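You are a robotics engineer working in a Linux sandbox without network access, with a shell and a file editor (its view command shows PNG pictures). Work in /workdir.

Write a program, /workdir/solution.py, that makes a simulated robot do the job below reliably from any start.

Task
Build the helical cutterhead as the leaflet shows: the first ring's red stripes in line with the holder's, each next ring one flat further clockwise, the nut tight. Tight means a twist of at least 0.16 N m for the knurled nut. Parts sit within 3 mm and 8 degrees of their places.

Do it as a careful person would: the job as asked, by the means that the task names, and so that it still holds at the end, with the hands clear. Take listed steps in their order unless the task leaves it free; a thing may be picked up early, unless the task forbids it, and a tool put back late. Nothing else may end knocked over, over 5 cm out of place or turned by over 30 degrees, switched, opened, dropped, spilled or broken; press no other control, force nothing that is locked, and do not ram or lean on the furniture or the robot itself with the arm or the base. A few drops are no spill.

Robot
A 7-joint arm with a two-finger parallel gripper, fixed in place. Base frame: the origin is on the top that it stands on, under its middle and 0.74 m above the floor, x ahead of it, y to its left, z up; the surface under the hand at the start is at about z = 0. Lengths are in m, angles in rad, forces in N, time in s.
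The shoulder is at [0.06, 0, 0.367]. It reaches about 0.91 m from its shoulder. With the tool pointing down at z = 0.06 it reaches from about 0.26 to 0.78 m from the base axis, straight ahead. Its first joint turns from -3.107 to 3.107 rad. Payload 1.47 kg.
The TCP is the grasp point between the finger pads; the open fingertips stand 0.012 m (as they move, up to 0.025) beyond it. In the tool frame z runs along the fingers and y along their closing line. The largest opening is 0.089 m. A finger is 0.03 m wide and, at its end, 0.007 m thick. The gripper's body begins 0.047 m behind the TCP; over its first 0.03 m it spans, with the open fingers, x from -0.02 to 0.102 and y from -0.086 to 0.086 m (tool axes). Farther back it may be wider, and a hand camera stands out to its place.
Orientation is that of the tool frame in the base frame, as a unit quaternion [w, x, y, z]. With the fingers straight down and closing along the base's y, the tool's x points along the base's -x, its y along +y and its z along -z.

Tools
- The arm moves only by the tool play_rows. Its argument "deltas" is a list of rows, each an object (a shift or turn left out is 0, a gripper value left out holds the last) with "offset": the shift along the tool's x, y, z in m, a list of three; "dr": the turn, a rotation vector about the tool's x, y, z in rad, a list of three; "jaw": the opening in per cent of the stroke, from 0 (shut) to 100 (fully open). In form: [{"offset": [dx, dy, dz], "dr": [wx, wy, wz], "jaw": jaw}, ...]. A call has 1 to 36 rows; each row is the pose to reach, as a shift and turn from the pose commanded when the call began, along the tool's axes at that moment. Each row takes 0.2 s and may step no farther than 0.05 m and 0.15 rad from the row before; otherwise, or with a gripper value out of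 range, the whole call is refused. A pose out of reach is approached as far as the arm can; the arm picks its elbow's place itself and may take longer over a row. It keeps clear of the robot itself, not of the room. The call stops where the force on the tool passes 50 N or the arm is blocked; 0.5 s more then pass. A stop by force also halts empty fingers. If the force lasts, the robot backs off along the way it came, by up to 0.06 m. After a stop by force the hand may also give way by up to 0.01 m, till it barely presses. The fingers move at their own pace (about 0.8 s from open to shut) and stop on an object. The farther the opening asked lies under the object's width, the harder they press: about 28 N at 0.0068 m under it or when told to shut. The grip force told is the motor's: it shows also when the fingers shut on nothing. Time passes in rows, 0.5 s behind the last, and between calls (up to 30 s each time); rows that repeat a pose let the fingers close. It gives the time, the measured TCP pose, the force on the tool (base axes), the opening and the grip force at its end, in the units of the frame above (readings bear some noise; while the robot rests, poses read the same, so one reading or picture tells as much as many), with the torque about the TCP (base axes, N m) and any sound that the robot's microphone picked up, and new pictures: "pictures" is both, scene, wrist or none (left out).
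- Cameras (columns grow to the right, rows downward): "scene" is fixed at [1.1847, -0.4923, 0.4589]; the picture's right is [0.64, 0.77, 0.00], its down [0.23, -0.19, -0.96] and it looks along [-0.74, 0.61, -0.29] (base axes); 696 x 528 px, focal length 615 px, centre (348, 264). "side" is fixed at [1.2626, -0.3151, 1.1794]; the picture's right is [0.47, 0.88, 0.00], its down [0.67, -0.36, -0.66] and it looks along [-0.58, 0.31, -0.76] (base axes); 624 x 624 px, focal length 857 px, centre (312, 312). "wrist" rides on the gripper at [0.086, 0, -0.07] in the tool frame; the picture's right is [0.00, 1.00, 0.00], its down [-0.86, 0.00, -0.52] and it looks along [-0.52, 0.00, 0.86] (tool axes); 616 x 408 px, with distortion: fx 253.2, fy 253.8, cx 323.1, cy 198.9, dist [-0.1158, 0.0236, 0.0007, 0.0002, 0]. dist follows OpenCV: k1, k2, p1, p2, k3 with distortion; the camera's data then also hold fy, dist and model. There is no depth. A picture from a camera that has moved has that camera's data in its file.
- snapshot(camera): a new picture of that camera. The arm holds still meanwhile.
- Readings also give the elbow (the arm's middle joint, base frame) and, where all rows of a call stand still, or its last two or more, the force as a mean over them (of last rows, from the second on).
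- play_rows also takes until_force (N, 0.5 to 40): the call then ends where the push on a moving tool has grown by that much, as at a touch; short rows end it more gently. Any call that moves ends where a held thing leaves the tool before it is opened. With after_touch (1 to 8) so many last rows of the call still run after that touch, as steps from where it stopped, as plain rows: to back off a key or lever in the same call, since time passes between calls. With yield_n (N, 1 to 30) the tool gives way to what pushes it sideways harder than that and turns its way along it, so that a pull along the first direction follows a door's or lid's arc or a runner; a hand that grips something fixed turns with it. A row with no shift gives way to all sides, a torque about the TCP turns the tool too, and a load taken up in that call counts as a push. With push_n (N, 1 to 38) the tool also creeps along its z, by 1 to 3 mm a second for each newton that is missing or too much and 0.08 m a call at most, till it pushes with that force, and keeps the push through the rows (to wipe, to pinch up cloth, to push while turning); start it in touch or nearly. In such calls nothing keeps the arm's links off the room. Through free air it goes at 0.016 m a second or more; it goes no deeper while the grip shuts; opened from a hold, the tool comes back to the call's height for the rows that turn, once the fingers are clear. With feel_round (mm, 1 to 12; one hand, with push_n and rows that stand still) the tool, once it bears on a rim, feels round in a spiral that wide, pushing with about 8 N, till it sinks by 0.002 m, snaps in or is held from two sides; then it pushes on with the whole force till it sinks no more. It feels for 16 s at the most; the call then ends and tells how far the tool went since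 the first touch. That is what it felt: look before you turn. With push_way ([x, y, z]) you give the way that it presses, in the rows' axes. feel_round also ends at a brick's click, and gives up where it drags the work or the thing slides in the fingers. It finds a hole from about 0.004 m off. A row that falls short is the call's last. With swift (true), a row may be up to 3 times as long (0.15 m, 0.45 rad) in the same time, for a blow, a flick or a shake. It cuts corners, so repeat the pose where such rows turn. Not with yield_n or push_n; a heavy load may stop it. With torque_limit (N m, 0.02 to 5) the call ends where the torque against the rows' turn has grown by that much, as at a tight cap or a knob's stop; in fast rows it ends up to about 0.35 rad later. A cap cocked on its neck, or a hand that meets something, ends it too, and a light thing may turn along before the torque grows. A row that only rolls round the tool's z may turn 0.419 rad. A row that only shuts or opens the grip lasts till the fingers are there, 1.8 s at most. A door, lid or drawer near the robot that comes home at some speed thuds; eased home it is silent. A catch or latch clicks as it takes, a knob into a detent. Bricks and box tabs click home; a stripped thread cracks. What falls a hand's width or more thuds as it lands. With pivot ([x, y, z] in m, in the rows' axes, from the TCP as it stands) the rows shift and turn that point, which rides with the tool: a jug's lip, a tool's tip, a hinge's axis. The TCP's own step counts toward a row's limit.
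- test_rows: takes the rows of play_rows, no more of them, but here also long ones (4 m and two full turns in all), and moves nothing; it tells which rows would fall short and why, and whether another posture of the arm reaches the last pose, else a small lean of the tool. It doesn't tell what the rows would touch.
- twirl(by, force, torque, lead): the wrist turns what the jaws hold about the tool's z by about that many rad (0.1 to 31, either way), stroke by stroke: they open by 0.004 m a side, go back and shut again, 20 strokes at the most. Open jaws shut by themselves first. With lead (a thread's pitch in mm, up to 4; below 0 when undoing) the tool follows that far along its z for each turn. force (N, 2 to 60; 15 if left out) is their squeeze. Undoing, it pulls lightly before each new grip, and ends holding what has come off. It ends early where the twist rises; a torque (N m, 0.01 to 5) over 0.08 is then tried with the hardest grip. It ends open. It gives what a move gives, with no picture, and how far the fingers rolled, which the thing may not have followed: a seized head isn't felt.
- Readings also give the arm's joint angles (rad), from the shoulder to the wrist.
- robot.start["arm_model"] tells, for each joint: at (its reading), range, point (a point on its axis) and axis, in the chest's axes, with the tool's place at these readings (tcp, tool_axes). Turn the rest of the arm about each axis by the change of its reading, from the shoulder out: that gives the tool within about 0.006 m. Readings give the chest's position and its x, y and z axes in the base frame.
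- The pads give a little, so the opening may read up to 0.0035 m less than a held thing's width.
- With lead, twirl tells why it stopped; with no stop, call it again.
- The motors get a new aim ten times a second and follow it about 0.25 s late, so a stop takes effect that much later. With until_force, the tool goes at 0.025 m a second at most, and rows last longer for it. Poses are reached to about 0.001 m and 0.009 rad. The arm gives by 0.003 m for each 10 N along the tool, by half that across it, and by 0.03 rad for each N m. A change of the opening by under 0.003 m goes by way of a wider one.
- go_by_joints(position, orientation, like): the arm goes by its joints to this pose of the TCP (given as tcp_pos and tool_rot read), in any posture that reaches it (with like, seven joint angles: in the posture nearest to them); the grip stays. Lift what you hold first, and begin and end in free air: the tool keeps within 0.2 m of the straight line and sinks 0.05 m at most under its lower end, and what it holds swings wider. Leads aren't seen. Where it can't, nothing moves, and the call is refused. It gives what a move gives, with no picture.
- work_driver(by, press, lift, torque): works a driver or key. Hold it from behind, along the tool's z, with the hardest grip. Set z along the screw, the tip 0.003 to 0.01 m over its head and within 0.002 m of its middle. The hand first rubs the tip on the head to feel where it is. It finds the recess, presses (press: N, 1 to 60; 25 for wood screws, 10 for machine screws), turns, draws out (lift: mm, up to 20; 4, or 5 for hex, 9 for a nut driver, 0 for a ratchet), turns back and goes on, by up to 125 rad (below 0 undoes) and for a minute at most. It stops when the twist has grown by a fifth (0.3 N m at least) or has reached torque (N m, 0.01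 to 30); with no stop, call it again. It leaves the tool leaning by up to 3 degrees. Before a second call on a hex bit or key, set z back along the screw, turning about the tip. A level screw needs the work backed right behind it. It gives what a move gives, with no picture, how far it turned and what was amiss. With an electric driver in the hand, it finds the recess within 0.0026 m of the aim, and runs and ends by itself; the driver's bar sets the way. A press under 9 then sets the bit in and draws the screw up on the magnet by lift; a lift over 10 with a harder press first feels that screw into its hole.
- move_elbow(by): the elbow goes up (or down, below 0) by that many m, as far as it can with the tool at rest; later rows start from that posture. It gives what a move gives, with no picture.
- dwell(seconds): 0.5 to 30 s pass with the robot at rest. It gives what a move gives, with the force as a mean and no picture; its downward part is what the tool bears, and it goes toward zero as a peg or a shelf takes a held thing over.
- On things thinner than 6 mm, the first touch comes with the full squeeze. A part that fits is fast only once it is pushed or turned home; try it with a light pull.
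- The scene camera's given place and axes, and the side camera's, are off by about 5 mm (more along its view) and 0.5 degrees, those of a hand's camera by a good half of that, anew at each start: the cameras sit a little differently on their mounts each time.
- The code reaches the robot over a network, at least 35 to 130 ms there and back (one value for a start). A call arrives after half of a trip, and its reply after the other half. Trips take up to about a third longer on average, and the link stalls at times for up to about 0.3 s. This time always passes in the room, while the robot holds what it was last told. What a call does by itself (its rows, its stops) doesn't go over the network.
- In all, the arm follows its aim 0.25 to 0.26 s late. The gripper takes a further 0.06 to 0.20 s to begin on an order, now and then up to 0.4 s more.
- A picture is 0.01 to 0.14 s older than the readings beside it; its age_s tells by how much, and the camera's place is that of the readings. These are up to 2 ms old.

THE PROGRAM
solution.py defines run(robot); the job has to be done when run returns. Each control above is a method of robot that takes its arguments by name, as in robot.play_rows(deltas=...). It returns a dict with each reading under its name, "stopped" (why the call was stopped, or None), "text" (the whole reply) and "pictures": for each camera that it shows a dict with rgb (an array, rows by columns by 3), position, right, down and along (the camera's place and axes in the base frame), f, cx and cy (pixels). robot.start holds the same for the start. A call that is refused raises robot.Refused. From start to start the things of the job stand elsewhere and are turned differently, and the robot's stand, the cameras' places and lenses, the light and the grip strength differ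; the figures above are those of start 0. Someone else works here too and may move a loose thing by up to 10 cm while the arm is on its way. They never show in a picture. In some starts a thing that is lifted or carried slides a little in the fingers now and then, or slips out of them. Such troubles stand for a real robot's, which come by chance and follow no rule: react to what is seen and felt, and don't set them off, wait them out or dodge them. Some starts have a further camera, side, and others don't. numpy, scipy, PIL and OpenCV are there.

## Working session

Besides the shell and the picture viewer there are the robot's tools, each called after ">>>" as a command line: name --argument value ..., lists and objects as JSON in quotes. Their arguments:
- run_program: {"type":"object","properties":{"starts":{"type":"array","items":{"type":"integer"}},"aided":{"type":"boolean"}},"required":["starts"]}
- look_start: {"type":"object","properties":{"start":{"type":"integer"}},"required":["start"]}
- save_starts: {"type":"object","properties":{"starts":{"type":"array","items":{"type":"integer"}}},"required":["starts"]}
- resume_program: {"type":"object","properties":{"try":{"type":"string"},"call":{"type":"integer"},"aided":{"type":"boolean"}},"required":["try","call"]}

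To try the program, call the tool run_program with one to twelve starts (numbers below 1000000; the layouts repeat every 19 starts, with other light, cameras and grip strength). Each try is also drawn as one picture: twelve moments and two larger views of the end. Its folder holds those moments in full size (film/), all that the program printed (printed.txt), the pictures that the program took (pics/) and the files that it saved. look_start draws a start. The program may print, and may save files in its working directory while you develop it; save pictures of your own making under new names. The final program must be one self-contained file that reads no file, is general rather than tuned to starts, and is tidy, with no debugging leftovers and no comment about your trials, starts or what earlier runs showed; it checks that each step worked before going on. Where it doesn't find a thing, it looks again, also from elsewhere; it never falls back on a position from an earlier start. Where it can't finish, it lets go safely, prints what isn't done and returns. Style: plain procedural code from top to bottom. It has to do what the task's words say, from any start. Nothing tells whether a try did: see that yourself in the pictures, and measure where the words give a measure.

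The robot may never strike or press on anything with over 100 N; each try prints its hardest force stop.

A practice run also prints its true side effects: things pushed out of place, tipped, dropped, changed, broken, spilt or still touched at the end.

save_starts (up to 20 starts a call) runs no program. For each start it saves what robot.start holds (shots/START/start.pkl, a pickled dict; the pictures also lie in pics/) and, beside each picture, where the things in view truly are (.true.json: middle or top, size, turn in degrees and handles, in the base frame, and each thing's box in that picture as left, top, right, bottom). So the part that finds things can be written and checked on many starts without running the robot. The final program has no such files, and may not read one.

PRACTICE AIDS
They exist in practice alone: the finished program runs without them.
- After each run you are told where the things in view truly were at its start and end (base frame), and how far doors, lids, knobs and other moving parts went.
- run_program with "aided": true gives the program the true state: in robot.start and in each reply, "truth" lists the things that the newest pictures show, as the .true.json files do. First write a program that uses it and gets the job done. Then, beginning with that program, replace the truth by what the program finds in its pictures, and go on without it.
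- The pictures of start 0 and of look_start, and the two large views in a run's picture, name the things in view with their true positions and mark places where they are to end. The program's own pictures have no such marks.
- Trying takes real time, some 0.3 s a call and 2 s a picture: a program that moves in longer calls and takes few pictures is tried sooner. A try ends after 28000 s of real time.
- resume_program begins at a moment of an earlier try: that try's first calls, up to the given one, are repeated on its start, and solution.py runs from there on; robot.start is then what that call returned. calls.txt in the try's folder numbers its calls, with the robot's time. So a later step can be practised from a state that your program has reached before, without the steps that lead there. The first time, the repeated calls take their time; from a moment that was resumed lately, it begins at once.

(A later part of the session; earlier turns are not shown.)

View /workdir/view/a.png

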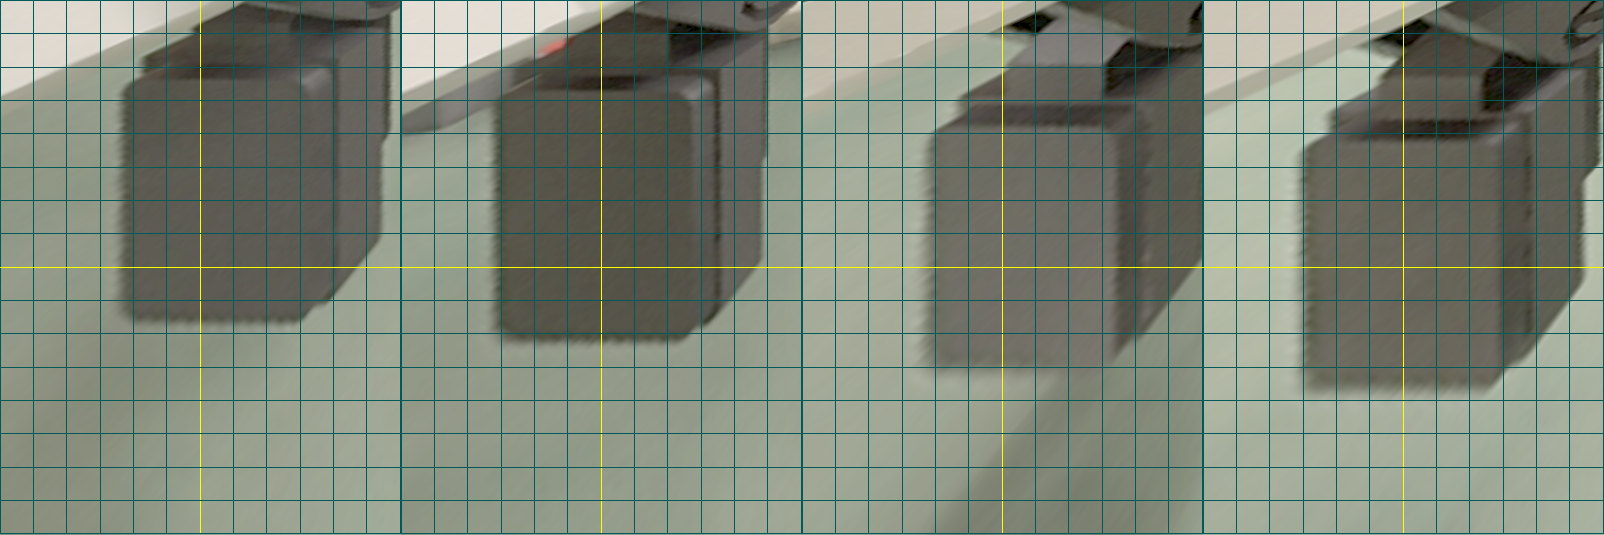

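```bash
cd /workdir; ls; ls dev src runs view | head -150; cat src/a_head.py src/c_geom.py; cat dev/base.py
```

```text
dev
pics
runs
shots
solution.py
src
start0
view
dev:
base.py
cal0.py
cam.py
cov.py
fing.py
fix0.pkl
holder0.py
kin.py
m1.py
mont.py
truth.py

runs:
002_start4
003_start0
004_start0
005_start0
006_start0

src:
a_head.py
c_geom.py

view:
a.png
b.png
scene_a.png
scene_b.png
top_a.png
top_b.png
wrist_a.png
wrist_b.png
"""Builds the helical cutterhead: seven rings, collar, bearing, housing, pulley, nut.

Everything is found with the hand camera. A pose of the hand is the array
(x, y, z, heading, lean): the TCP, the direction in which the camera stands out,
and the swing of the fingers towards that side, about their closing line.
"""
import math
from types import SimpleNamespace

import cv2
import numpy as np
from scipy import ndimage
from scipy.optimize import least_squares
from scipy.spatial.transform import Rotation


# ---------------------------------------------------------------- geometry

def wrap(angle, period=2 * math.pi):
    return (angle + period / 2) % period - period / 2


def unit(angle):
    return np.array([math.cos(angle), math.sin(angle)])


def spin(angle):
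    c, s = math.cos(angle), math.sin(angle)
    return np.array([[c, -s, 0], [s, c, 0], [0, 0, 1]])


def turned(vector):
    return Rotation.from_rotvec(vector).as_matrix()


def camera_pose(picture):
    """Place and axes of the camera, with the calibrated error of its mount taken out."""
    axes = np.column_stack([picture["right"], picture["down"], picture["along"]])
    axes = Rotation.from_matrix(axes).as_matrix()
    return picture["position"] + axes @ job.mount[:3], axes @ turned(job.mount[3:])


def project(picture, points):
    """Pixels of points in the base frame; far outside for those that the lens can't see."""
    place, axes = camera_pose(picture)
    local = (points - place) @ axes
    depth = np.maximum(local[..., 2], 1e-3)
    x, y = local[..., 0] / depth, local[..., 1] / depth
    k1, k2, p1, p2, k3 = picture.get("dist", np.zeros(5))
    rr = np.minimum(x * x + y * y, 4.0)
    gain = 1 + rr * (k1 + rr * (k2 + rr * k3))
    u = x * gain + 2 * p1 * x * y + p2 * (rr + 2 * x * x)
    v = y * gain + 2 * p2 * x * y + p1 * (rr + 2 * y * y)
    return np.stack([u * picture["f"] + picture["cx"],
                     v * picture.get("fy", picture["f"]) + picture["cy"]], axis=-1)


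def sample(picture, points):
    """Colours at a 2-D array of points, and which of them are in sight."""
    pixels = np.clip(project(picture, points), -1e4, 1e4).astype(np.float32)
    colours = cv2.remap(picture["image"], pixels, None, cv2.INTER_LINEAR, borderMode=cv2.BORDER_REPLICATE)
    return colours, cv2.remap(picture["free"], pixels, None, cv2.INTER_NEAREST) > 0


def level_grid(centre, height, half, cell):
    """A level square of points; columns run along x and rows along y."""
    steps = np.arange(-round(half / cell), round(half / cell) + 1) * cell
    x, y = np.meshgrid(centre[0] + steps, centre[1] + steps)
    return np.dstack([x, y, np.full_like(x, height)])


def brightness(colours):
    return np.log(colours.mean(axis=-1) + 8)


def tint(colours):
    """Two colour values that shadows leave alone: towards green, and from blue towards red."""
    red, green, blue = np.moveaxis(np.log(np.maximum(colours, 0) + 6), -1, 0)
    return np.stack([green - (red + blue) / 2, (red - blue) / 2], axis=-1)


def redness(colours):
    return colours[..., 0] - (colours[..., 1] + colours[..., 2]) / 2
import math, pickle
import numpy as np, cv2
from scipy.spatial.transform import Rotation as Ro
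np.set_printoptions(precision=4, suppress=True, linewidth=200)
class S: pass
def rot(q): return Ro.from_quat([q[1],q[2],q[3],q[0]]).as_matrix()
def Rz(a): return Ro.from_rotvec([0,0,a]).as_matrix()
def down(yaw, tilt=0.0, tdir=0.0):
    R=Rz(yaw)@np.diag([-1.,1,-1])
    return Ro.from_rotvec(-tilt*np.array([-math.sin(tdir),math.cos(tdir),0])).as_matrix()@R
def note(r):
    S.r=r; S.p=np.array(r['tcp_pos']); S.R=rot(r['tool_rot']); return r
def init(robot):
    S.robot=robot; note(robot.start); S.log=[]; S.cp,S.cR=S.p,S.R
def rows_to(p,R,step=0.04,astep=0.13,jaw=None,hold=1):
    d=S.R.T@(np.array(p)-S.p); w=Ro.from_matrix(S.R.T@R).as_rotvec()
    n=max(1,int(math.ceil(max(np.linalg.norm(d)/step,np.linalg.norm(w)/astep))))
    rows=[{'offset':(d*k/n).tolist(),'dr':(w*k/n).tolist()} for k in list(range(1,n+1))+[n]*hold]
    if jaw is not None:
        for r in rows: r['jaw']=jaw
    return rows
def play(poses,jaw=None,**kw):
    """poses: absolute, relative to the tracked command"""
    rows=[{'offset':(S.cR.T@(p-S.cp)).tolist(),'dr':Ro.from_matrix(S.cR.T@R).as_rotvec().tolist()} for p,R in poses]
    if jaw is not None:
        for r in rows: r['jaw']=jaw
    r=note(S.robot.play_rows(deltas=rows,**kw))
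    S.cp,S.cR=poses[-1]
    if r['stopped'] or 'push_n' in kw or 'yield_n' in kw or np.linalg.norm(S.cp-S.p)>0.003: S.cp,S.cR=S.p,S.R
    return r
def go(p,R=None,step=0.04,astep=0.13,jaw=None,hold=1,**kw):
    p=np.array(p,float)
    if R is None: R=S.cR
    w=Ro.from_matrix(R@S.cR.T).as_rotvec()
    n=max(1,int(math.ceil(max(np.linalg.norm(p-S.cp)/step,np.linalg.norm(w)/astep))))
    poses=[(S.cp+(p-S.cp)*k/n,Ro.from_rotvec(w*k/n).as_matrix()@S.cR) for k in list(range(1,n+1))+[n]*hold]
    for i in range(0,len(poses),20):
        r=play(poses[i:i+20],jaw,**kw)
        if r['stopped'] or 'out of reach' in r['text']: print('stopped',r['text'][-300:] if not r['stopped'] else r['stopped']); break
    return r
def snap(tag,cam='wrist'):
    r=S.robot.snapshot(camera=cam)
    d={k:v for k,v in S.r.items() if k!='pictures'}; d['snap']={k:v for k,v in r.items() if k!='pictures'}; d['pic']=r['pictures'][cam]; d['tag']=tag
    S.log.append(d); return d
def save():
    pickle.dump(S.log,open('log.pkl','wb'))
def hand(psi,tilt=0.0):
    """camera side toward psi; tilt>0 swings the fingertips toward the camera side (camera up)"""
    return Rz(psi)@np.diag([1.,-1,-1])@Ro.from_rotvec([0,tilt,0]).as_matrix()
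def quat(R):
    q=Ro.from_matrix(R).as_quat(); return [q[3],q[0],q[1],q[2]]
def fk(q):
    m=S.robot.start['arm_model']
    R=np.eye(3); t=np.zeros(3); pts=[]; axs=[]
    for a,p,q0,qq in zip(m['axis'],m['point'],m['at'],q):
        a=np.array(a)/np.linalg.norm(a); p=np.array(p)
        pts.append(R@p+t); axs.append(R@a)
        r=Ro.from_rotvec(a*(qq-q0)).as_matrix()
        t=t+R@(p-r@p); R=R@r
    c=np.array(S.robot.start['chest position'])
    return R@np.array(m['tcp'])+t+c, R@np.array(m['tool_axes']).T, np.array(pts)+c, np.array(axs)
def wrap(a): return (a+math.pi)%(2*math.pi)-math.pi
def ik(p,R):
    az=math.atan2(p[1],p[0]-0.06)
    q=np.array([az,0.3,0,1.6,0,1.2,wrap(az-math.atan2(R[1,0],R[0,0]))])
    use=[0,1,3,4,5,6]
    for i in range(80):
        pp,RR,pts,axs=fk(q)
        e=np.r_[p-pp,0.3*Ro.from_matrix(R@RR.T).as_rotvec()]
        if np.linalg.norm(e)<1e-4: return q
        J=np.vstack([np.cross(axs,pp-pts).T,0.3*axs.T])[:,use]
        d=np.linalg.solve(J.T@J+1e-4*np.eye(6),J.T@e)
        q[use]+=d*min(1,0.3/np.abs(d).max())
    return None
def jgo(p,R):
    q=ik(np.array(p,float),R)
    r=note(S.robot.go_by_joints(position=list(map(float,p)),orientation=quat(R),like=q.tolist()))
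    S.cp,S.cR=np.array(p,float),R
    print('jgo want',q,'got',r['joint angles'],r['stopped'],S.p-p)
    return r
def tip(w): return 0.012+math.sqrt(0.055**2-(0.03547-(0.0889-w)/2)**2)-0.04204
def jaw(w): return max(0,min(100,w/0.0889*100))
def grip(j,n=1): return note(S.robot.play_rows(deltas=[{'jaw':j}]*n))
def err(p,R): return np.r_[(S.p-p)*1000,Ro.from_matrix(S.R@R.T).as_rotvec()*1000].round(1)
def fine(p,R,n=1):
    go(p,R); return err(p,R)
def extra(r):
    return {k:v for k,v in r.items() if k not in ('truth','pictures','text','chest position','chest axes','elbow','joint angles','tool_rot',"joints allow a turn about the tool's z of") and not k.startswith('stopped in')}
def truth(name,near):
    T=[t for t in S.robot.snapshot(camera='scene')['truth'] if t['name']==name]
    return min(T,key=lambda t:np.linalg.norm(np.array(t['centre'])-near))
```

```bash
cd /workdir; cat solution.py | tail -120; cat dev/holder0.py; cat dev/cam.py dev/truth.py dev/mont.py
```

```text
    rows=[{'offset':(S.cR.T@(p-S.cp)).tolist(),'dr':Ro.from_matrix(S.cR.T@R).as_rotvec().tolist()} for p,R in poses]
    if jaw is not None:
        for r in rows: r['jaw']=jaw
    r=note(S.robot.play_rows(deltas=rows,**kw))
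    S.cp,S.cR=poses[-1]
    if r['stopped'] or 'push_n' in kw or 'yield_n' in kw or np.linalg.norm(S.cp-S.p)>0.003: S.cp,S.cR=S.p,S.R
    return r
def go(p,R=None,step=0.04,astep=0.13,jaw=None,hold=1,**kw):
    p=np.array(p,float)
    if R is None: R=S.cR
    w=Ro.from_matrix(R@S.cR.T).as_rotvec()
    n=max(1,int(math.ceil(max(np.linalg.norm(p-S.cp)/step,np.linalg.norm(w)/astep))))
    poses=[(S.cp+(p-S.cp)*k/n,Ro.from_rotvec(w*k/n).as_matrix()@S.cR) for k in list(range(1,n+1))+[n]*hold]
    for i in range(0,len(poses),20):
        r=play(poses[i:i+20],jaw,**kw)
        if r['stopped'] or 'out of reach' in r['text']: print('stopped',r['text'][-300:] if not r['stopped'] else r['stopped']); break
    return r
def snap(tag,cam='wrist'):
    r=S.robot.snapshot(camera=cam)
    d={k:v for k,v in S.r.items() if k!='pictures'}; d['snap']={k:v for k,v in r.items() if k!='pictures'}; d['pic']=r['pictures'][cam]; d['tag']=tag
    S.log.append(d); return d
def save():
    pickle.dump(S.log,open('log.pkl','wb'))
def hand(psi,tilt=0.0):
    """camera side toward psi; tilt>0 swings the fingertips toward the camera side (camera up)"""
    return Rz(psi)@np.diag([1.,-1,-1])@Ro.from_rotvec([0,tilt,0]).as_matrix()
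def quat(R):
    q=Ro.from_matrix(R).as_quat(); return [q[3],q[0],q[1],q[2]]
def fk(q):
    m=S.robot.start['arm_model']
    R=np.eye(3); t=np.zeros(3); pts=[]; axs=[]
    for a,p,q0,qq in zip(m['axis'],m['point'],m['at'],q):
        a=np.array(a)/np.linalg.norm(a); p=np.array(p)
        pts.append(R@p+t); axs.append(R@a)
        r=Ro.from_rotvec(a*(qq-q0)).as_matrix()
        t=t+R@(p-r@p); R=R@r
    c=np.array(S.robot.start['chest position'])
    return R@np.array(m['tcp'])+t+c, R@np.array(m['tool_axes']).T, np.array(pts)+c, np.array(axs)
def wrap(a): return (a+math.pi)%(2*math.pi)-math.pi
def ik(p,R):
    az=math.atan2(p[1],p[0]-0.06)
    q=np.array([az,0.3,0,1.6,0,1.2,wrap(az-math.atan2(R[1,0],R[0,0]))])
    use=[0,1,3,4,5,6]
    for i in range(80):
        pp,RR,pts,axs=fk(q)
        e=np.r_[p-pp,0.3*Ro.from_matrix(R@RR.T).as_rotvec()]
        if np.linalg.norm(e)<1e-4: return q
        J=np.vstack([np.cross(axs,pp-pts).T,0.3*axs.T])[:,use]
        d=np.linalg.solve(J.T@J+1e-4*np.eye(6),J.T@e)
        q[use]+=d*min(1,0.3/np.abs(d).max())
    return None
def jgo(p,R):
    q=ik(np.array(p,float),R)
    r=note(S.robot.go_by_joints(position=list(map(float,p)),orientation=quat(R),like=q.tolist()))
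    S.cp,S.cR=np.array(p,float),R
    print('jgo want',q,'got',r['joint angles'],r['stopped'],S.p-p)
    return r
def tip(w): return 0.012+math.sqrt(0.055**2-(0.03547-(0.0889-w)/2)**2)-0.04204
def jaw(w): return max(0,min(100,w/0.0889*100))
def grip(j,n=1): return note(S.robot.play_rows(deltas=[{'jaw':j}]*n))
def err(p,R): return np.r_[(S.p-p)*1000,Ro.from_matrix(S.R@R.T).as_rotvec()*1000].round(1)
def fine(p,R,n=1):
    go(p,R); return err(p,R)
def extra(r):
    return {k:v for k,v in r.items() if k not in ('truth','pictures','text','chest position','chest axes','elbow','joint angles','tool_rot',"joints allow a turn about the tool's z of") and not k.startswith('stopped in')}
def truth(name,near):
    T=[t for t in S.robot.snapshot(camera='scene')['truth'] if t['name']==name]
    return min(T,key=lambda t:np.linalg.norm(np.array(t['centre'])-near))
def run(robot):
    init(robot)
    pi=math.pi
    h=np.array([0.480,0.190,0])
    T=robot.snapshot(camera='scene')['truth']
    psi=math.atan2(S.R[1,0],S.R[0,0]); print(psi)
    t=truth('cutter ring',S.p); yaw=math.radians(t['yaw'])
    turn=min([-yaw+i*pi for i in range(-6,7)],key=lambda a:abs(psi+a-0.2))
    R=hand(psi+turn)
    jgo(h+[0,0,0.27],R)
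    p=h+[0,0,0.235]
    go(p,R); print('arrive',err(p,R))
    for i in range(3): go(p,R); print('same',err(p,R))
    for d in ([.0003,0,0],[.0006,0,0],[.0009,0,0],[.0012,0,0],[.0006,0,0],[0,0,0],[0,.0003,0],[0,.0006,0],[0,.0009,0],[0,0,0],[0,0,.001],[0,0,.002],[0,0,.005],[0,0,.01],[0,0,.02],[0,0,.01],[0,0,0],[0.03,0,0],[0,0,0],[0,0.03,0],[0,0,0]):
        go(p+d,R); print(d,err(p+d,R))
    for i in range(3):
        go(p+[0,0,0.03],R); go(p,R,step=0.005,hold=3); print('slow',err(p,R))
    r=go(h+[0,0,0.15],R,step=0.005,until_force=6); print(extra(r))
    r=go(h+[0,0,0.14],R,step=0.002,until_force=10); print(extra(r)); print(truth('cutter ring',S.p))
    go(S.cp+[0,0,0.003])
    r=grip(jaw(0.062),3)
    go(h+[0,0,0.26],R)
    for name,w,zb,psi in (('end collar',0.043,0.135,2.4),('ball bearing',0.035,0.145,-1.0),('bearing housing',0.052,0.145,-1.2),('drive pulley',0.05,0.155,0),('knurled nut',0.029,0.18,0)):
        t=[t for t in T if t['name']==name][0] if name!='end collar' else {'centre':[0.376,0.282,0],'yaw':0}
        c=np.array(t['centre'])*[1,1,0]; yaw=math.radians(t['yaw'])
        go(S.cp,hand(0.5))
        if name=='drive pulley':
            R=hand(0,0.25)
            go([c[0]-0.06,c[1],0.26],R,jaw=jaw(w+0.016)); fine(c+[0,0,0.008]-R[:,2]*0.06,R)
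            go(c+[0,0,0.007]-R[:,2]*tip(w),R,until_force=10); print(extra(grip(0)))
            p=S.cp.copy(); go(p+[0,0,0.03],R); go(p+[-0.15,-0.05,0.03],R); print(extra(go(p+[-0.15,-0.05,0],R,until_force=4))); grip(jaw(w+0.016),3); go(S.p+[0,0,0.05],R)
            t=truth(name,c); print(t); c=np.array(t['centre'])*[1,1,0]; yaw=math.radians(t['yaw'])
        go([c[0],c[1],0.26],hand(psi),jaw=jaw(w+0.016))
        print(name,'over',fine(c+[0,0,0.06],hand(psi)),S.r['grip_width']); snap('over')
        up=0.002
        r=go(c+[0,0,tip(w)+up],hand(psi),until_force=10)
        r=grip(0); print('grip',extra(r)); 
        go(S.cp+[0,0,0.23],hand(psi)); snap('held')
        R=hand(psi-yaw if name=='drive pulley' else 0.3)
        go(h+[0,0,0.25],R); print('above',fine(h+[0,0,0.228],R)); snap('held'); print(truth(name,S.p))
        r=go(h+[0,0,zb+tip(w)+up-0.004],R,step=0.003,until_force=5); print(extra(r),'bottom',S.p[2]-tip(w)-up); snap('in')
        print(truth(name,S.p))
        if S.p[2]-tip(w)-up>zb+0.004 and name!='knurled nut':
            r=play([(S.cp,S.cR)]*3,push_n=10,feel_round=2); print(r['text'],'bottom',S.p[2]-tip(w)-up); print(truth(name,S.p))
        if name=='knurled nut':
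            for i in range(3):
                r=note(robot.twirl(by=31,force=15,torque=0.25,lead=1.5)); print(r['text']); print(truth(name,S.p)); S.cp,S.cR=S.p,S.R
                if 'twist' in r['text']: break
        r=grip(jaw(w+0.012),4); print('open',extra(r)); snap('let go')
        print(truth(name,S.p))
        go(h+[0,0,0.26])
    save()
import sys,time; sys.path.insert(0,'/workdir/dev')
exec(open('src/a_head.py').read()); exec(open('src/c_geom.py').read())
from mont import mont; from truth import things
import pickle
job=SimpleNamespace(mount=np.zeros(6))
PLATE=(0.064,0.047,0.016)
def plate_template(yaw,cell):
    p=level_grid((0,0),0,0.09,cell)@spin(yaw); x,y=np.abs(p[...,0]),np.abs(p[...,1])
    t=np.zeros(x.shape,np.float32)
    t[(x<PLATE[0]+0.012)&(y<PLATE[1]+0.012)]=-1
    inside=(x<PLATE[0])&(y<PLATE[1])
    t[inside]=1
    t[np.hypot(x,y)<0.024]=0
    t[(x<0.0045)&(y<0.045)&(y>0.027)]=-1
    t[np.hypot(x-0.052,y-0.035)<0.0045]=-1
    return np.where(t>0,t/(t>0).sum(),t/(t<0).sum()).astype(np.float32)
ims=[]
for s in range(19):
    d=pickle.load(open(f'shots/{s}/start.pkl','rb')); p=d['pictures']['wrist']
    p['image']=p['rgb'].astype(np.float32); p['free']=np.ones(p['rgb'].shape[:2],np.uint8)
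    t0=time.time()
    G=level_grid(d['tcp_pos'],0.016,0.55,0.003); c,ok=sample(p,G)
    b=brightness(c).astype(np.float32)
    best=[]
    for yaw in np.arange(0,math.pi,math.pi/36):
        T=plate_template(yaw,0.003); W=np.abs(T)/2
        m=cv2.filter2D(b,-1,W); v=np.sqrt(np.maximum(cv2.filter2D(b*b,-1,W)-m*m,0)+0.01)
        sc=cv2.filter2D(b,-1,T)/2/v*ok
        best.append(sc)
    best=np.array(best); sc=best.max(0); i=np.unravel_index(sc.argmax(),sc.shape); yaw=best[:,i[0],i[1]].argmax()*5
    s2=sc.copy(); s2[np.linalg.norm(G-G[i],axis=2)<0.06]=0
    h=G[i]; a=math.radians(yaw)
    P=np.array([t['centre'] for t in things(s) if t['name']!='leaflet']); Q=(P-h)@spin(a)
    print(s,h[:2].round(3),yaw,'score %.2f next %.2f'%(sc[i],s2.max()),'%.2fs'%(time.time()-t0),'r %.2f'%np.hypot(h[0]-.06,h[1]),Q.min(0)[:2].round(2),Q.max(0)[:2].round(2),'nearest %.3f'%np.linalg.norm(Q[:,:2],axis=1).min())
import numpy as np, cv2, math, pickle
from scipy.spatial.transform import Rotation as Ro
from scipy import ndimage as ndi
from scipy.optimize import least_squares
np.set_printoptions(precision=4, suppress=True, linewidth=200)
def pose(pic,fix):
    A=Ro.from_matrix(np.array([pic['right'],pic['down'],pic['along']]).T).as_matrix()
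    return pic['position']+A@fix[:3], A@Ro.from_rotvec(fix[3:6]).as_matrix()
def project(pic,P,fix):
    o,A=pose(pic,fix); c=(np.asarray(P)-o)@A
    z=np.maximum(c[...,2],1e-3); x=c[...,0]/z; y=c[...,1]/z
    k1,k2,p1,p2,k3=pic.get('dist',np.zeros(5)); r=x*x+y*y; g=1+r*(k1+r*(k2+r*k3))
    u=x*g+2*p1*x*y+p2*(r+2*x*x); v=y*g+p1*(r+2*y*y)+2*p2*x*y
    s=1+(fix[6] if len(fix)>6 else 0); dc=fix[7:9] if len(fix)>8 else (0,0)
    return np.stack([u*pic['f']*s+pic['cx']+dc[0],v*pic.get('fy',pic['f'])*s+pic['cy']+dc[1]],-1)
def rect(pic,fix,c,half,res,e1=(1,0,0),e2=(0,1,0),half2=None):
    n=int(round(half/res)); t=np.arange(-n,n+1)*res; n2=int(round((half2 or half)/res)); t2=np.arange(-n2,n2+1)*res
    P=np.asarray(c)+t[None,:,None]*np.asarray(e1)+t2[:,None,None]*np.asarray(e2)
    uv=project(pic,P,fix).astype(np.float32)
    return cv2.remap(pic['rgb'],uv[...,0],uv[...,1],cv2.INTER_CUBIC),P
import json,glob
def things(s):
    T={}
    for f in glob.glob(f'/workdir/shots/{s}/pics/000_*.true.json'):
        for t in json.load(open(f))['things']:
            T[(t['name'],tuple(t['centre']))]=t
    return list(T.values())
import sys, cv2, numpy as np
def mont(imgs, cols, path, size=None):
    if size: imgs=[cv2.resize(i,size,interpolation=cv2.INTER_AREA) for i in imgs]
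    h=max(i.shape[0] for i in imgs); w=max(i.shape[1] for i in imgs)
    rows=(len(imgs)+cols-1)//cols
    M=np.zeros((rows*h,cols*w,3),np.uint8)
    for k,i in enumerate(imgs):
        if i.ndim==2: i=np.dstack([i]*3)
        M[k//cols*h:k//cols*h+i.shape[0],k%cols*w:k%cols*w+i.shape[1]]=i
    cv2.imwrite(path,M)
```

View /workdir/start0/pics/000_scene.png

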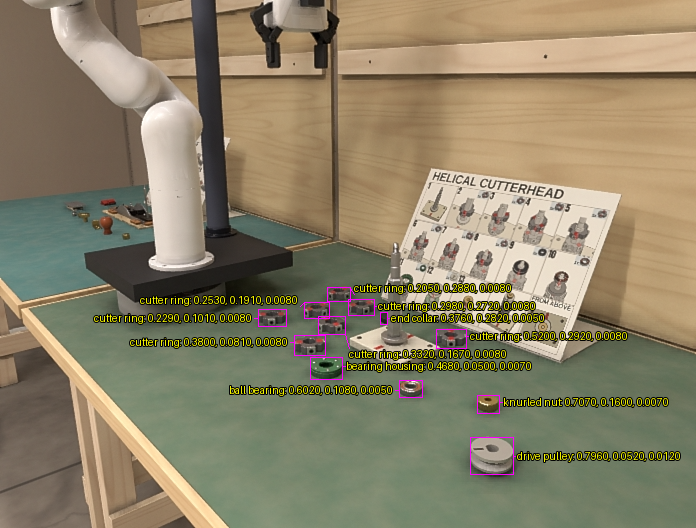

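View /workdir/view/wrist_a.png

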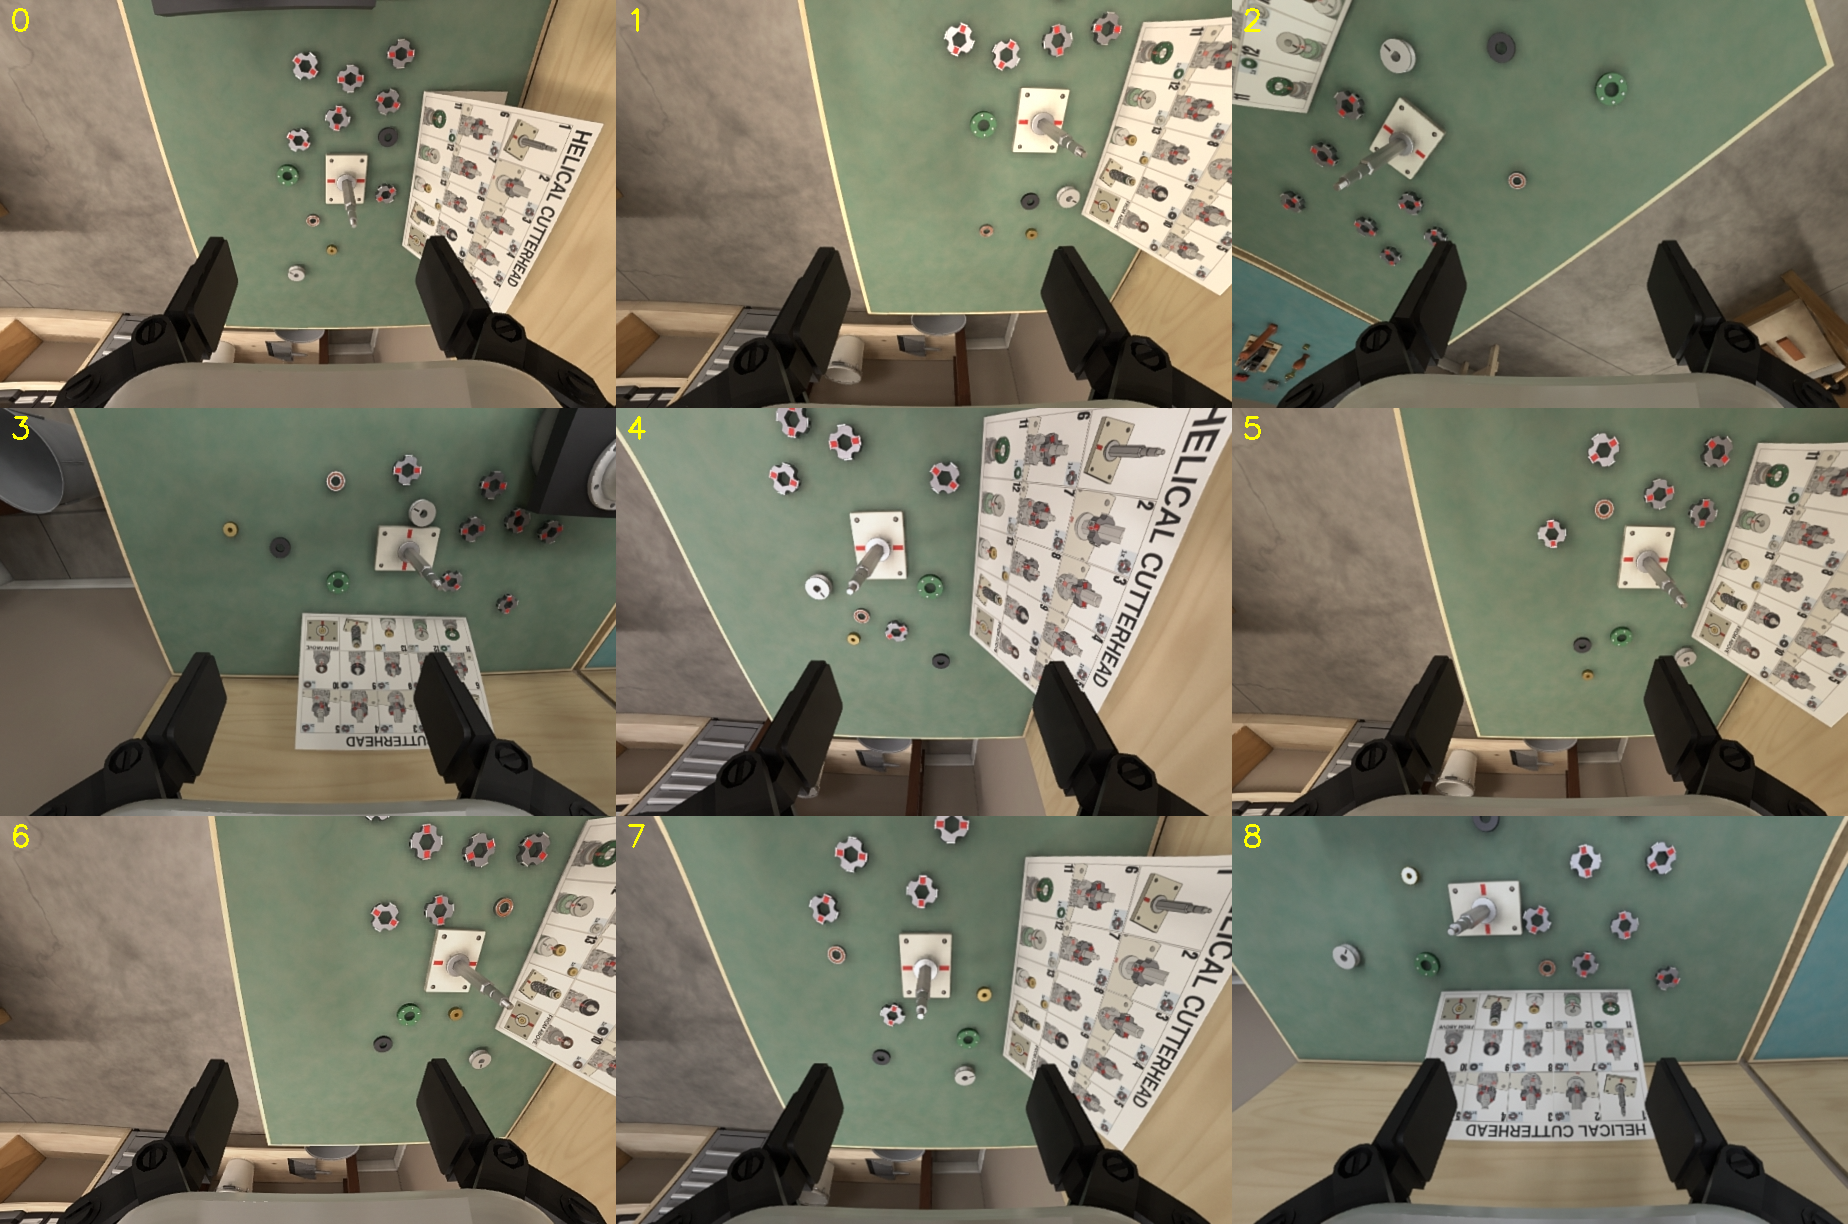

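```bash
cd /workdir; cat dev/cal0.py; cat dev/cov.py; cat dev/fing.py; python3 -c "
import pickle
d=pickle.load(open('shots/0/start.pkl','rb'))
for k,v in d.items():
    if k=='pictures':
        for c,p in v.items(): print(c,{a:(b if a!='rgb' else b.shape) for a,b in p.items()})
    else: print(k,v)
"
```

```text
import sys; sys.path.insert(0,'/workdir/dev')
from cam import *; from mont import *
from base import rot
L=pickle.load(open('runs/004_start0/log.pkl','rb'))[:10]+pickle.load(open('runs/003_start0/log.pkl','rb'))[8:12]
def marks(h):
    c,s=math.cos(h[2]),math.sin(h[2]); 
    m=np.array([[h[3],h[4],h[7]],[-h[3],h[4],h[7]],[-h[3],-h[4],h[7]],[h[3],-h[4],h[7]],[0,h[5],h[6]],[0,-h[5],h[6]]])
    return np.c_[h[0]+c*m[:,0]-s*m[:,1],h[1]+s*m[:,0]+c*m[:,1],m[:,2]]
def blob(pic,fix,c,red):
    im,P=rect(pic,fix,c,0.014 if red else 0.010,0.00025); im=im.astype(float)
    if im.max(2).min()<3: return None
    if red: g=(im[...,0]-im[...,1])
    else: g=-im.mean(2)
    bg=np.median(g); top=np.percentile(g,97 if red else 95)
    if top-bg<60: return None
    m=ndi.binary_fill_holes(g>(bg+top)/2); lab,n=ndi.label(m); k=lab[len(m)//2,len(m)//2]
    if k==0: return None
    m=lab==k; a=m.sum()*0.25**2
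    if m[0].any() or m[-1].any() or m[:,0].any() or m[:,-1].any(): return None
    if red and a<135: return None
    return project(pic,P[m].mean(0),fix),a
for mode in ('cam','tcp'):
  if mode=='tcp':
    for d in L:
        p=d['pic']; A=Ro.from_matrix(np.array([p['right'],p['down'],p['along']]).T).as_matrix()
        p['position']=d['tcp_pos']+A@np.array([[0,1,0],[-0.8556,0,-0.5176],[-0.5176,0,0.8556]])@[0.0862,0,-0.0706]
  for free in (6,9):
    fix=np.zeros(9); h=np.array([0.481,0.189,0,0.0515,0.035,0.035,0.014,0.015])
    for it in range(3):
        obs=[]
        for i,d in enumerate(L):
            for k,c in enumerate(marks(h)):
                b=blob(d['pic'],fix,c,k>=4)
                if b: obs.append((i,k,b[0],b[1]))
        def res(x):
            f=np.r_[x[:free],np.zeros(9-free)]; M=marks(x[free:])
            return np.concatenate([project(L[i]['pic'],M[k],f)-uv for i,k,uv,a in obs])
        s=least_squares(res,np.r_[fix[:free],h],loss='soft_l1',f_scale=0.3,x_scale='jac'); fix=np.r_[s.x[:free],np.zeros(9-free)]; h=s.x[free:]
    sd=np.sqrt(np.diag(np.linalg.inv(s.jac.T@s.jac)))*s.fun.std()
    print(mode,free,len(obs),'rms',s.fun.std(),'\nfix',fix*1000,'\nh',h*1000,'\nsd',sd*1000)
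    if free==6:
        r=s.fun.reshape(-1,2)
        for i in range(len(L)): print(i,r[[j for j,o in enumerate(obs) if o[0]==i]].mean(0),r[[j for j,o in enumerate(obs) if o[0]==i]].std(0))
        if mode=='cam': pickle.dump((fix,h),open('dev/fix0.pkl','wb'))
print([(o[1],round(o[3])) for o in obs])
import sys,time; sys.path.insert(0,'/workdir/dev')
exec(open('src/a_head.py').read()); exec(open('src/c_geom.py').read())
np.set_printoptions(precision=3,suppress=True)
job=SimpleNamespace(mount=np.zeros(6))
M=np.array([[0,1,0],[-.8556,0,-.5176],[-.5176,0,.8556]]).T
def hand(psi,lean): return spin(psi)@np.diag([1.,-1,-1])@turned([0,lean,0])
def pic(p,psi,lean,rng=None):
    R=hand(psi,lean); pos=p+R@[.086,0,-.0706]; A=R@M
    if rng: pos=pos+rng.normal(0,1e-4,3); A=A@turned(rng.normal(0,3e-4,3))
    return dict(position=pos,right=A[:,0],down=A[:,1],along=A[:,2],f=253.2,cx=323,cy=199,dist=np.array([-.1158,.0236,0,0,0]))
MK=np.array([[.052,.035,.0165],[-.052,.035,.0165],[-.052,-.035,.0165],[.052,-.035,.0165],[0,.036,.016],[0,-.036,.016]])
def sim(views,zs=0.0005,n=60):
    rng=np.random.default_rng(0); E=[]
    for _ in range(n):
        job.mount=np.zeros(6); obs=[]
        for psi,lean,a,b,z in views:
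            p=spin(psi)@[a,b,z]; uv=project(pic(p,psi,lean),MK)
            ok=(uv[:,0]>10)&(uv[:,0]<606)&(uv[:,1]>10)&((uv[:,1]<232)|((abs(uv[:,0]-323)<80)&(uv[:,1]<340)))
            if _==0: print('   ',ok.sum(),uv.mean(0).round(),end='')
            obs.append((pic(p,psi,lean,rng),ok,uv+rng.normal(0,.1,uv.shape)))
        def res(x):
            job.mount=x[:6]; P=MK@spin(x[9]).T+x[6:9]
            return np.concatenate([(project(pc,P)-uv)[ok].ravel() for pc,ok,uv in obs]+[x[:3]/0.004*.2,x[3:6]/.007*.2,[x[8]/zs*.2]])
        x=least_squares(res,np.zeros(10),x_scale=1e-3).x
        pc=pic(np.array([0,0,0.23]),0,0); job.mount=np.zeros(6); q=np.array([0,0,0.215]); uv=project(pc,q); job.mount=x[:6]
        y=least_squares(lambda y:project(pc,q+[y[0],y[1],x[8]])-uv,[0,0],x_scale=1e-3).x
        E.append(np.r_[y-x[6:8],x[8]])
    print('\n',np.std(E,0)*1000)
A=[(-1.8,0,0,0,.25),(0,0,0,0,.25),(1.8,0,0,0,.25)]
sim(A)
B=A+[(1.8,-.5,.08,0,.24),(0,.5,0,0,.36),(-1.8,.45,-.05,.15,.26),(0,.3,-.05,-.15,.26)]
sim(B); sim(B,1)
C=[(-1.8,0,0,0,.24),(-1.8,-.7,.08,0,.23),(0,0.3,-.03,.16,.25),(0,0,0,0,.24),(0,0.3,-.03,-.16,.25),(1.8,-.7,.08,0,.23),(1.8,0,0,0,.24),(0,.5,0,0,.40)]
sim(C); sim(C,1)
D=[(-1.8,0,-.03,0,.24),(-1.8,0,.03,0,.24),(0,0,-.09,0,.24),(0,0,.03,0,.24),(1.8,0,-.03,0,.24),(1.8,0,.03,0,.24),(0,.5,0,0,.40)]
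sim(D)
F=[(-1.9,0,0,0,.18),(-1.9,-.6,.06,0,.2),(0,0,0,0,.18),(0,-.6,.06,0,.2),(1.9,0,0,0,.18),(1.9,-.6,.06,0,.2),(0,.5,0,0,.40),(0,0.3,-.03,.2,.3),(0,0.3,-.03,-.2,.3)]
sim(F)
import sys; sys.path.insert(0,'/workdir/dev')
from cam import *; from mont import *; from base import rot,tip
L=pickle.load(open('runs/006_start0/log.pkl','rb')); fix,h=pickle.load(open('dev/fix0.pkl','rb'))
L4=pickle.load(open('runs/004_start0/log.pkl','rb'))
ims=[]
for d in (L4[18],L[15]):
  for s in (-1,1):
    R=rot(d['tool_rot']); w=d['grip_width']; c=np.array(d['tcp_pos'])+[0.0003,-0.0007,0.0006]+R@[0,s*w/2,0]
    im,P=rect(d['pic'],fix,c,0.03,0.00015,e1=R[:,0],e2=R[:,2],half2=0.04); im=np.clip((im[:,:,::-1]/255.)**0.5*255,0,255).astype(np.uint8).copy()
    for x in range(-30,31,5):
        cv2.line(im,(int(200+x/.15),0),(int(200+x/.15),533),(0,255,255) if x==0 else (90,90,0),1)
    for z in range(-40,41,5): cv2.line(im,(0,int(267+z/.15)),(400,int(267+z/.15)),(0,255,255) if z==0 else (90,90,0),1)
    print(w,tip(w)); ims.append(im)
mont(ims,4,'view/a.png')
stopped None
text time_s: 0.0
tcp_pos: [0.2903, 0.1359, 0.483]
tool_rot: [0.0, 0.0, 1.0, 0.0]
force: [0.7, -0.5, -0.5]
torque: [-0.04, -0.02, -0.06]
grip_width: 0.0889
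grasp_force: 0.0
joint angles: [0.956, -0.719, -0.251, 2.176, -0.166, 1.667, -2.393]
elbow: [-0.0211, -0.1356, 0.618]
chest position: [0.0, -0.0002, 0.3669]
chest axes: [[1.0, -0.0002, 0.0], [0.0002, 1.0, 0.0], [0.0, 0.0, 1.0]]
time_s 0.0
tcp_pos [0.2903, 0.1359, 0.483]
tool_rot [0.0, 0.0, 1.0, 0.0]
force [0.7, -0.5, -0.5]
torque [-0.04, -0.02, -0.06]
grip_width 0.0889
grasp_force 0.0
joint angles [0.956, -0.719, -0.251, 2.176, -0.166, 1.667, -2.393]
elbow [-0.0211, -0.1356, 0.618]
chest position [0.0, -0.0002, 0.3669]
chest axes [[1.0, -0.0002, 0.0], [0.0002, 1.0, 0.0], [0.0, 0.0, 1.0]]
scene {'position': array([ 1.1847, -0.4923,  0.4589]), 'right': array([0.637 , 0.7709, 0.    ]), 'down': array([ 0.225 , -0.1859, -0.9564]), 'along': array([-0.7373,  0.6092, -0.2919]), 'f': 614.7, 'cx': 348.0, 'cy': 264.0, 'age_s': 0.044, 'rgb': (528, 696, 3)}
wrist {'position': array([0.2044, 0.1351, 0.5534]), 'right': array([2.e-04, 1.e+00, 2.e-04]), 'down': array([ 8.556e-01, -4.000e-04,  5.176e-01]), 'along': array([ 0.5176,  0.    , -0.8556]), 'f': 253.2, 'cx': 323.1, 'cy': 198.9, 'fy': 253.8, 'dist': array([-0.1158,  0.0236,  0.0007,  0.0002,  0.    ]), 'model': 'radial', 'age_s': 0.043, 'rgb': (408, 616, 3)}
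side {'position': array([ 1.2626, -0.3151,  1.1794]), 'right': array([0.4727, 0.8812, 0.    ]), 'down': array([ 0.6654, -0.357 , -0.6556]), 'along': array([-0.5777,  0.3099, -0.7551]), 'f': 857.2, 'cx': 312.0, 'cy': 312.0, 'age_s': 0.023, 'rgb': (624, 624, 3)}
arm_model {'at': [0.95592, -0.71838, -0.25115, 2.1766, -0.16511, 1.66609, -2.39232], 'range': [[-3.05433, 3.05433], [-2.02458, 2.05949], [-3.05433, 3.05433], [-0.05236, 3.15905], [-3.05433, 3.05433], [-1.65806, 3.10669], [-3.05433, 3.05433]], 'point': [[0.06, 0.0, 0.0], [0.06, 0.0, 0.0], [-0.0512, -0.1575, 0.2206], [-0.0185, -0.1338, 0.2541], [0.2345, 0.0841, 0.3628], [0.2345, 0.0841, 0.3628], [0.2902, 0.1359, 0.2658]], 'axis': [[0.0, 0.0, 1.0], [-0.8168, 0.5769, 0.0], [-0.3797, -0.5376, 0.7529], [-0.6832, 0.7117, 0.1636], [0.7289, 0.6779, 0.0953], [-0.681, 0.7323, 0.0], [0.0, 0.0, -1.0]], 'slides': [False, False, False, False, False, False, False], 'tcp': [0.2902, 0.1359, 0.116], 'tool_axes': [[-1.0, 0.0002, 0.0], [0.0002, 1.0, 0.0], [0.0, 0.0, -1.0]]}
```

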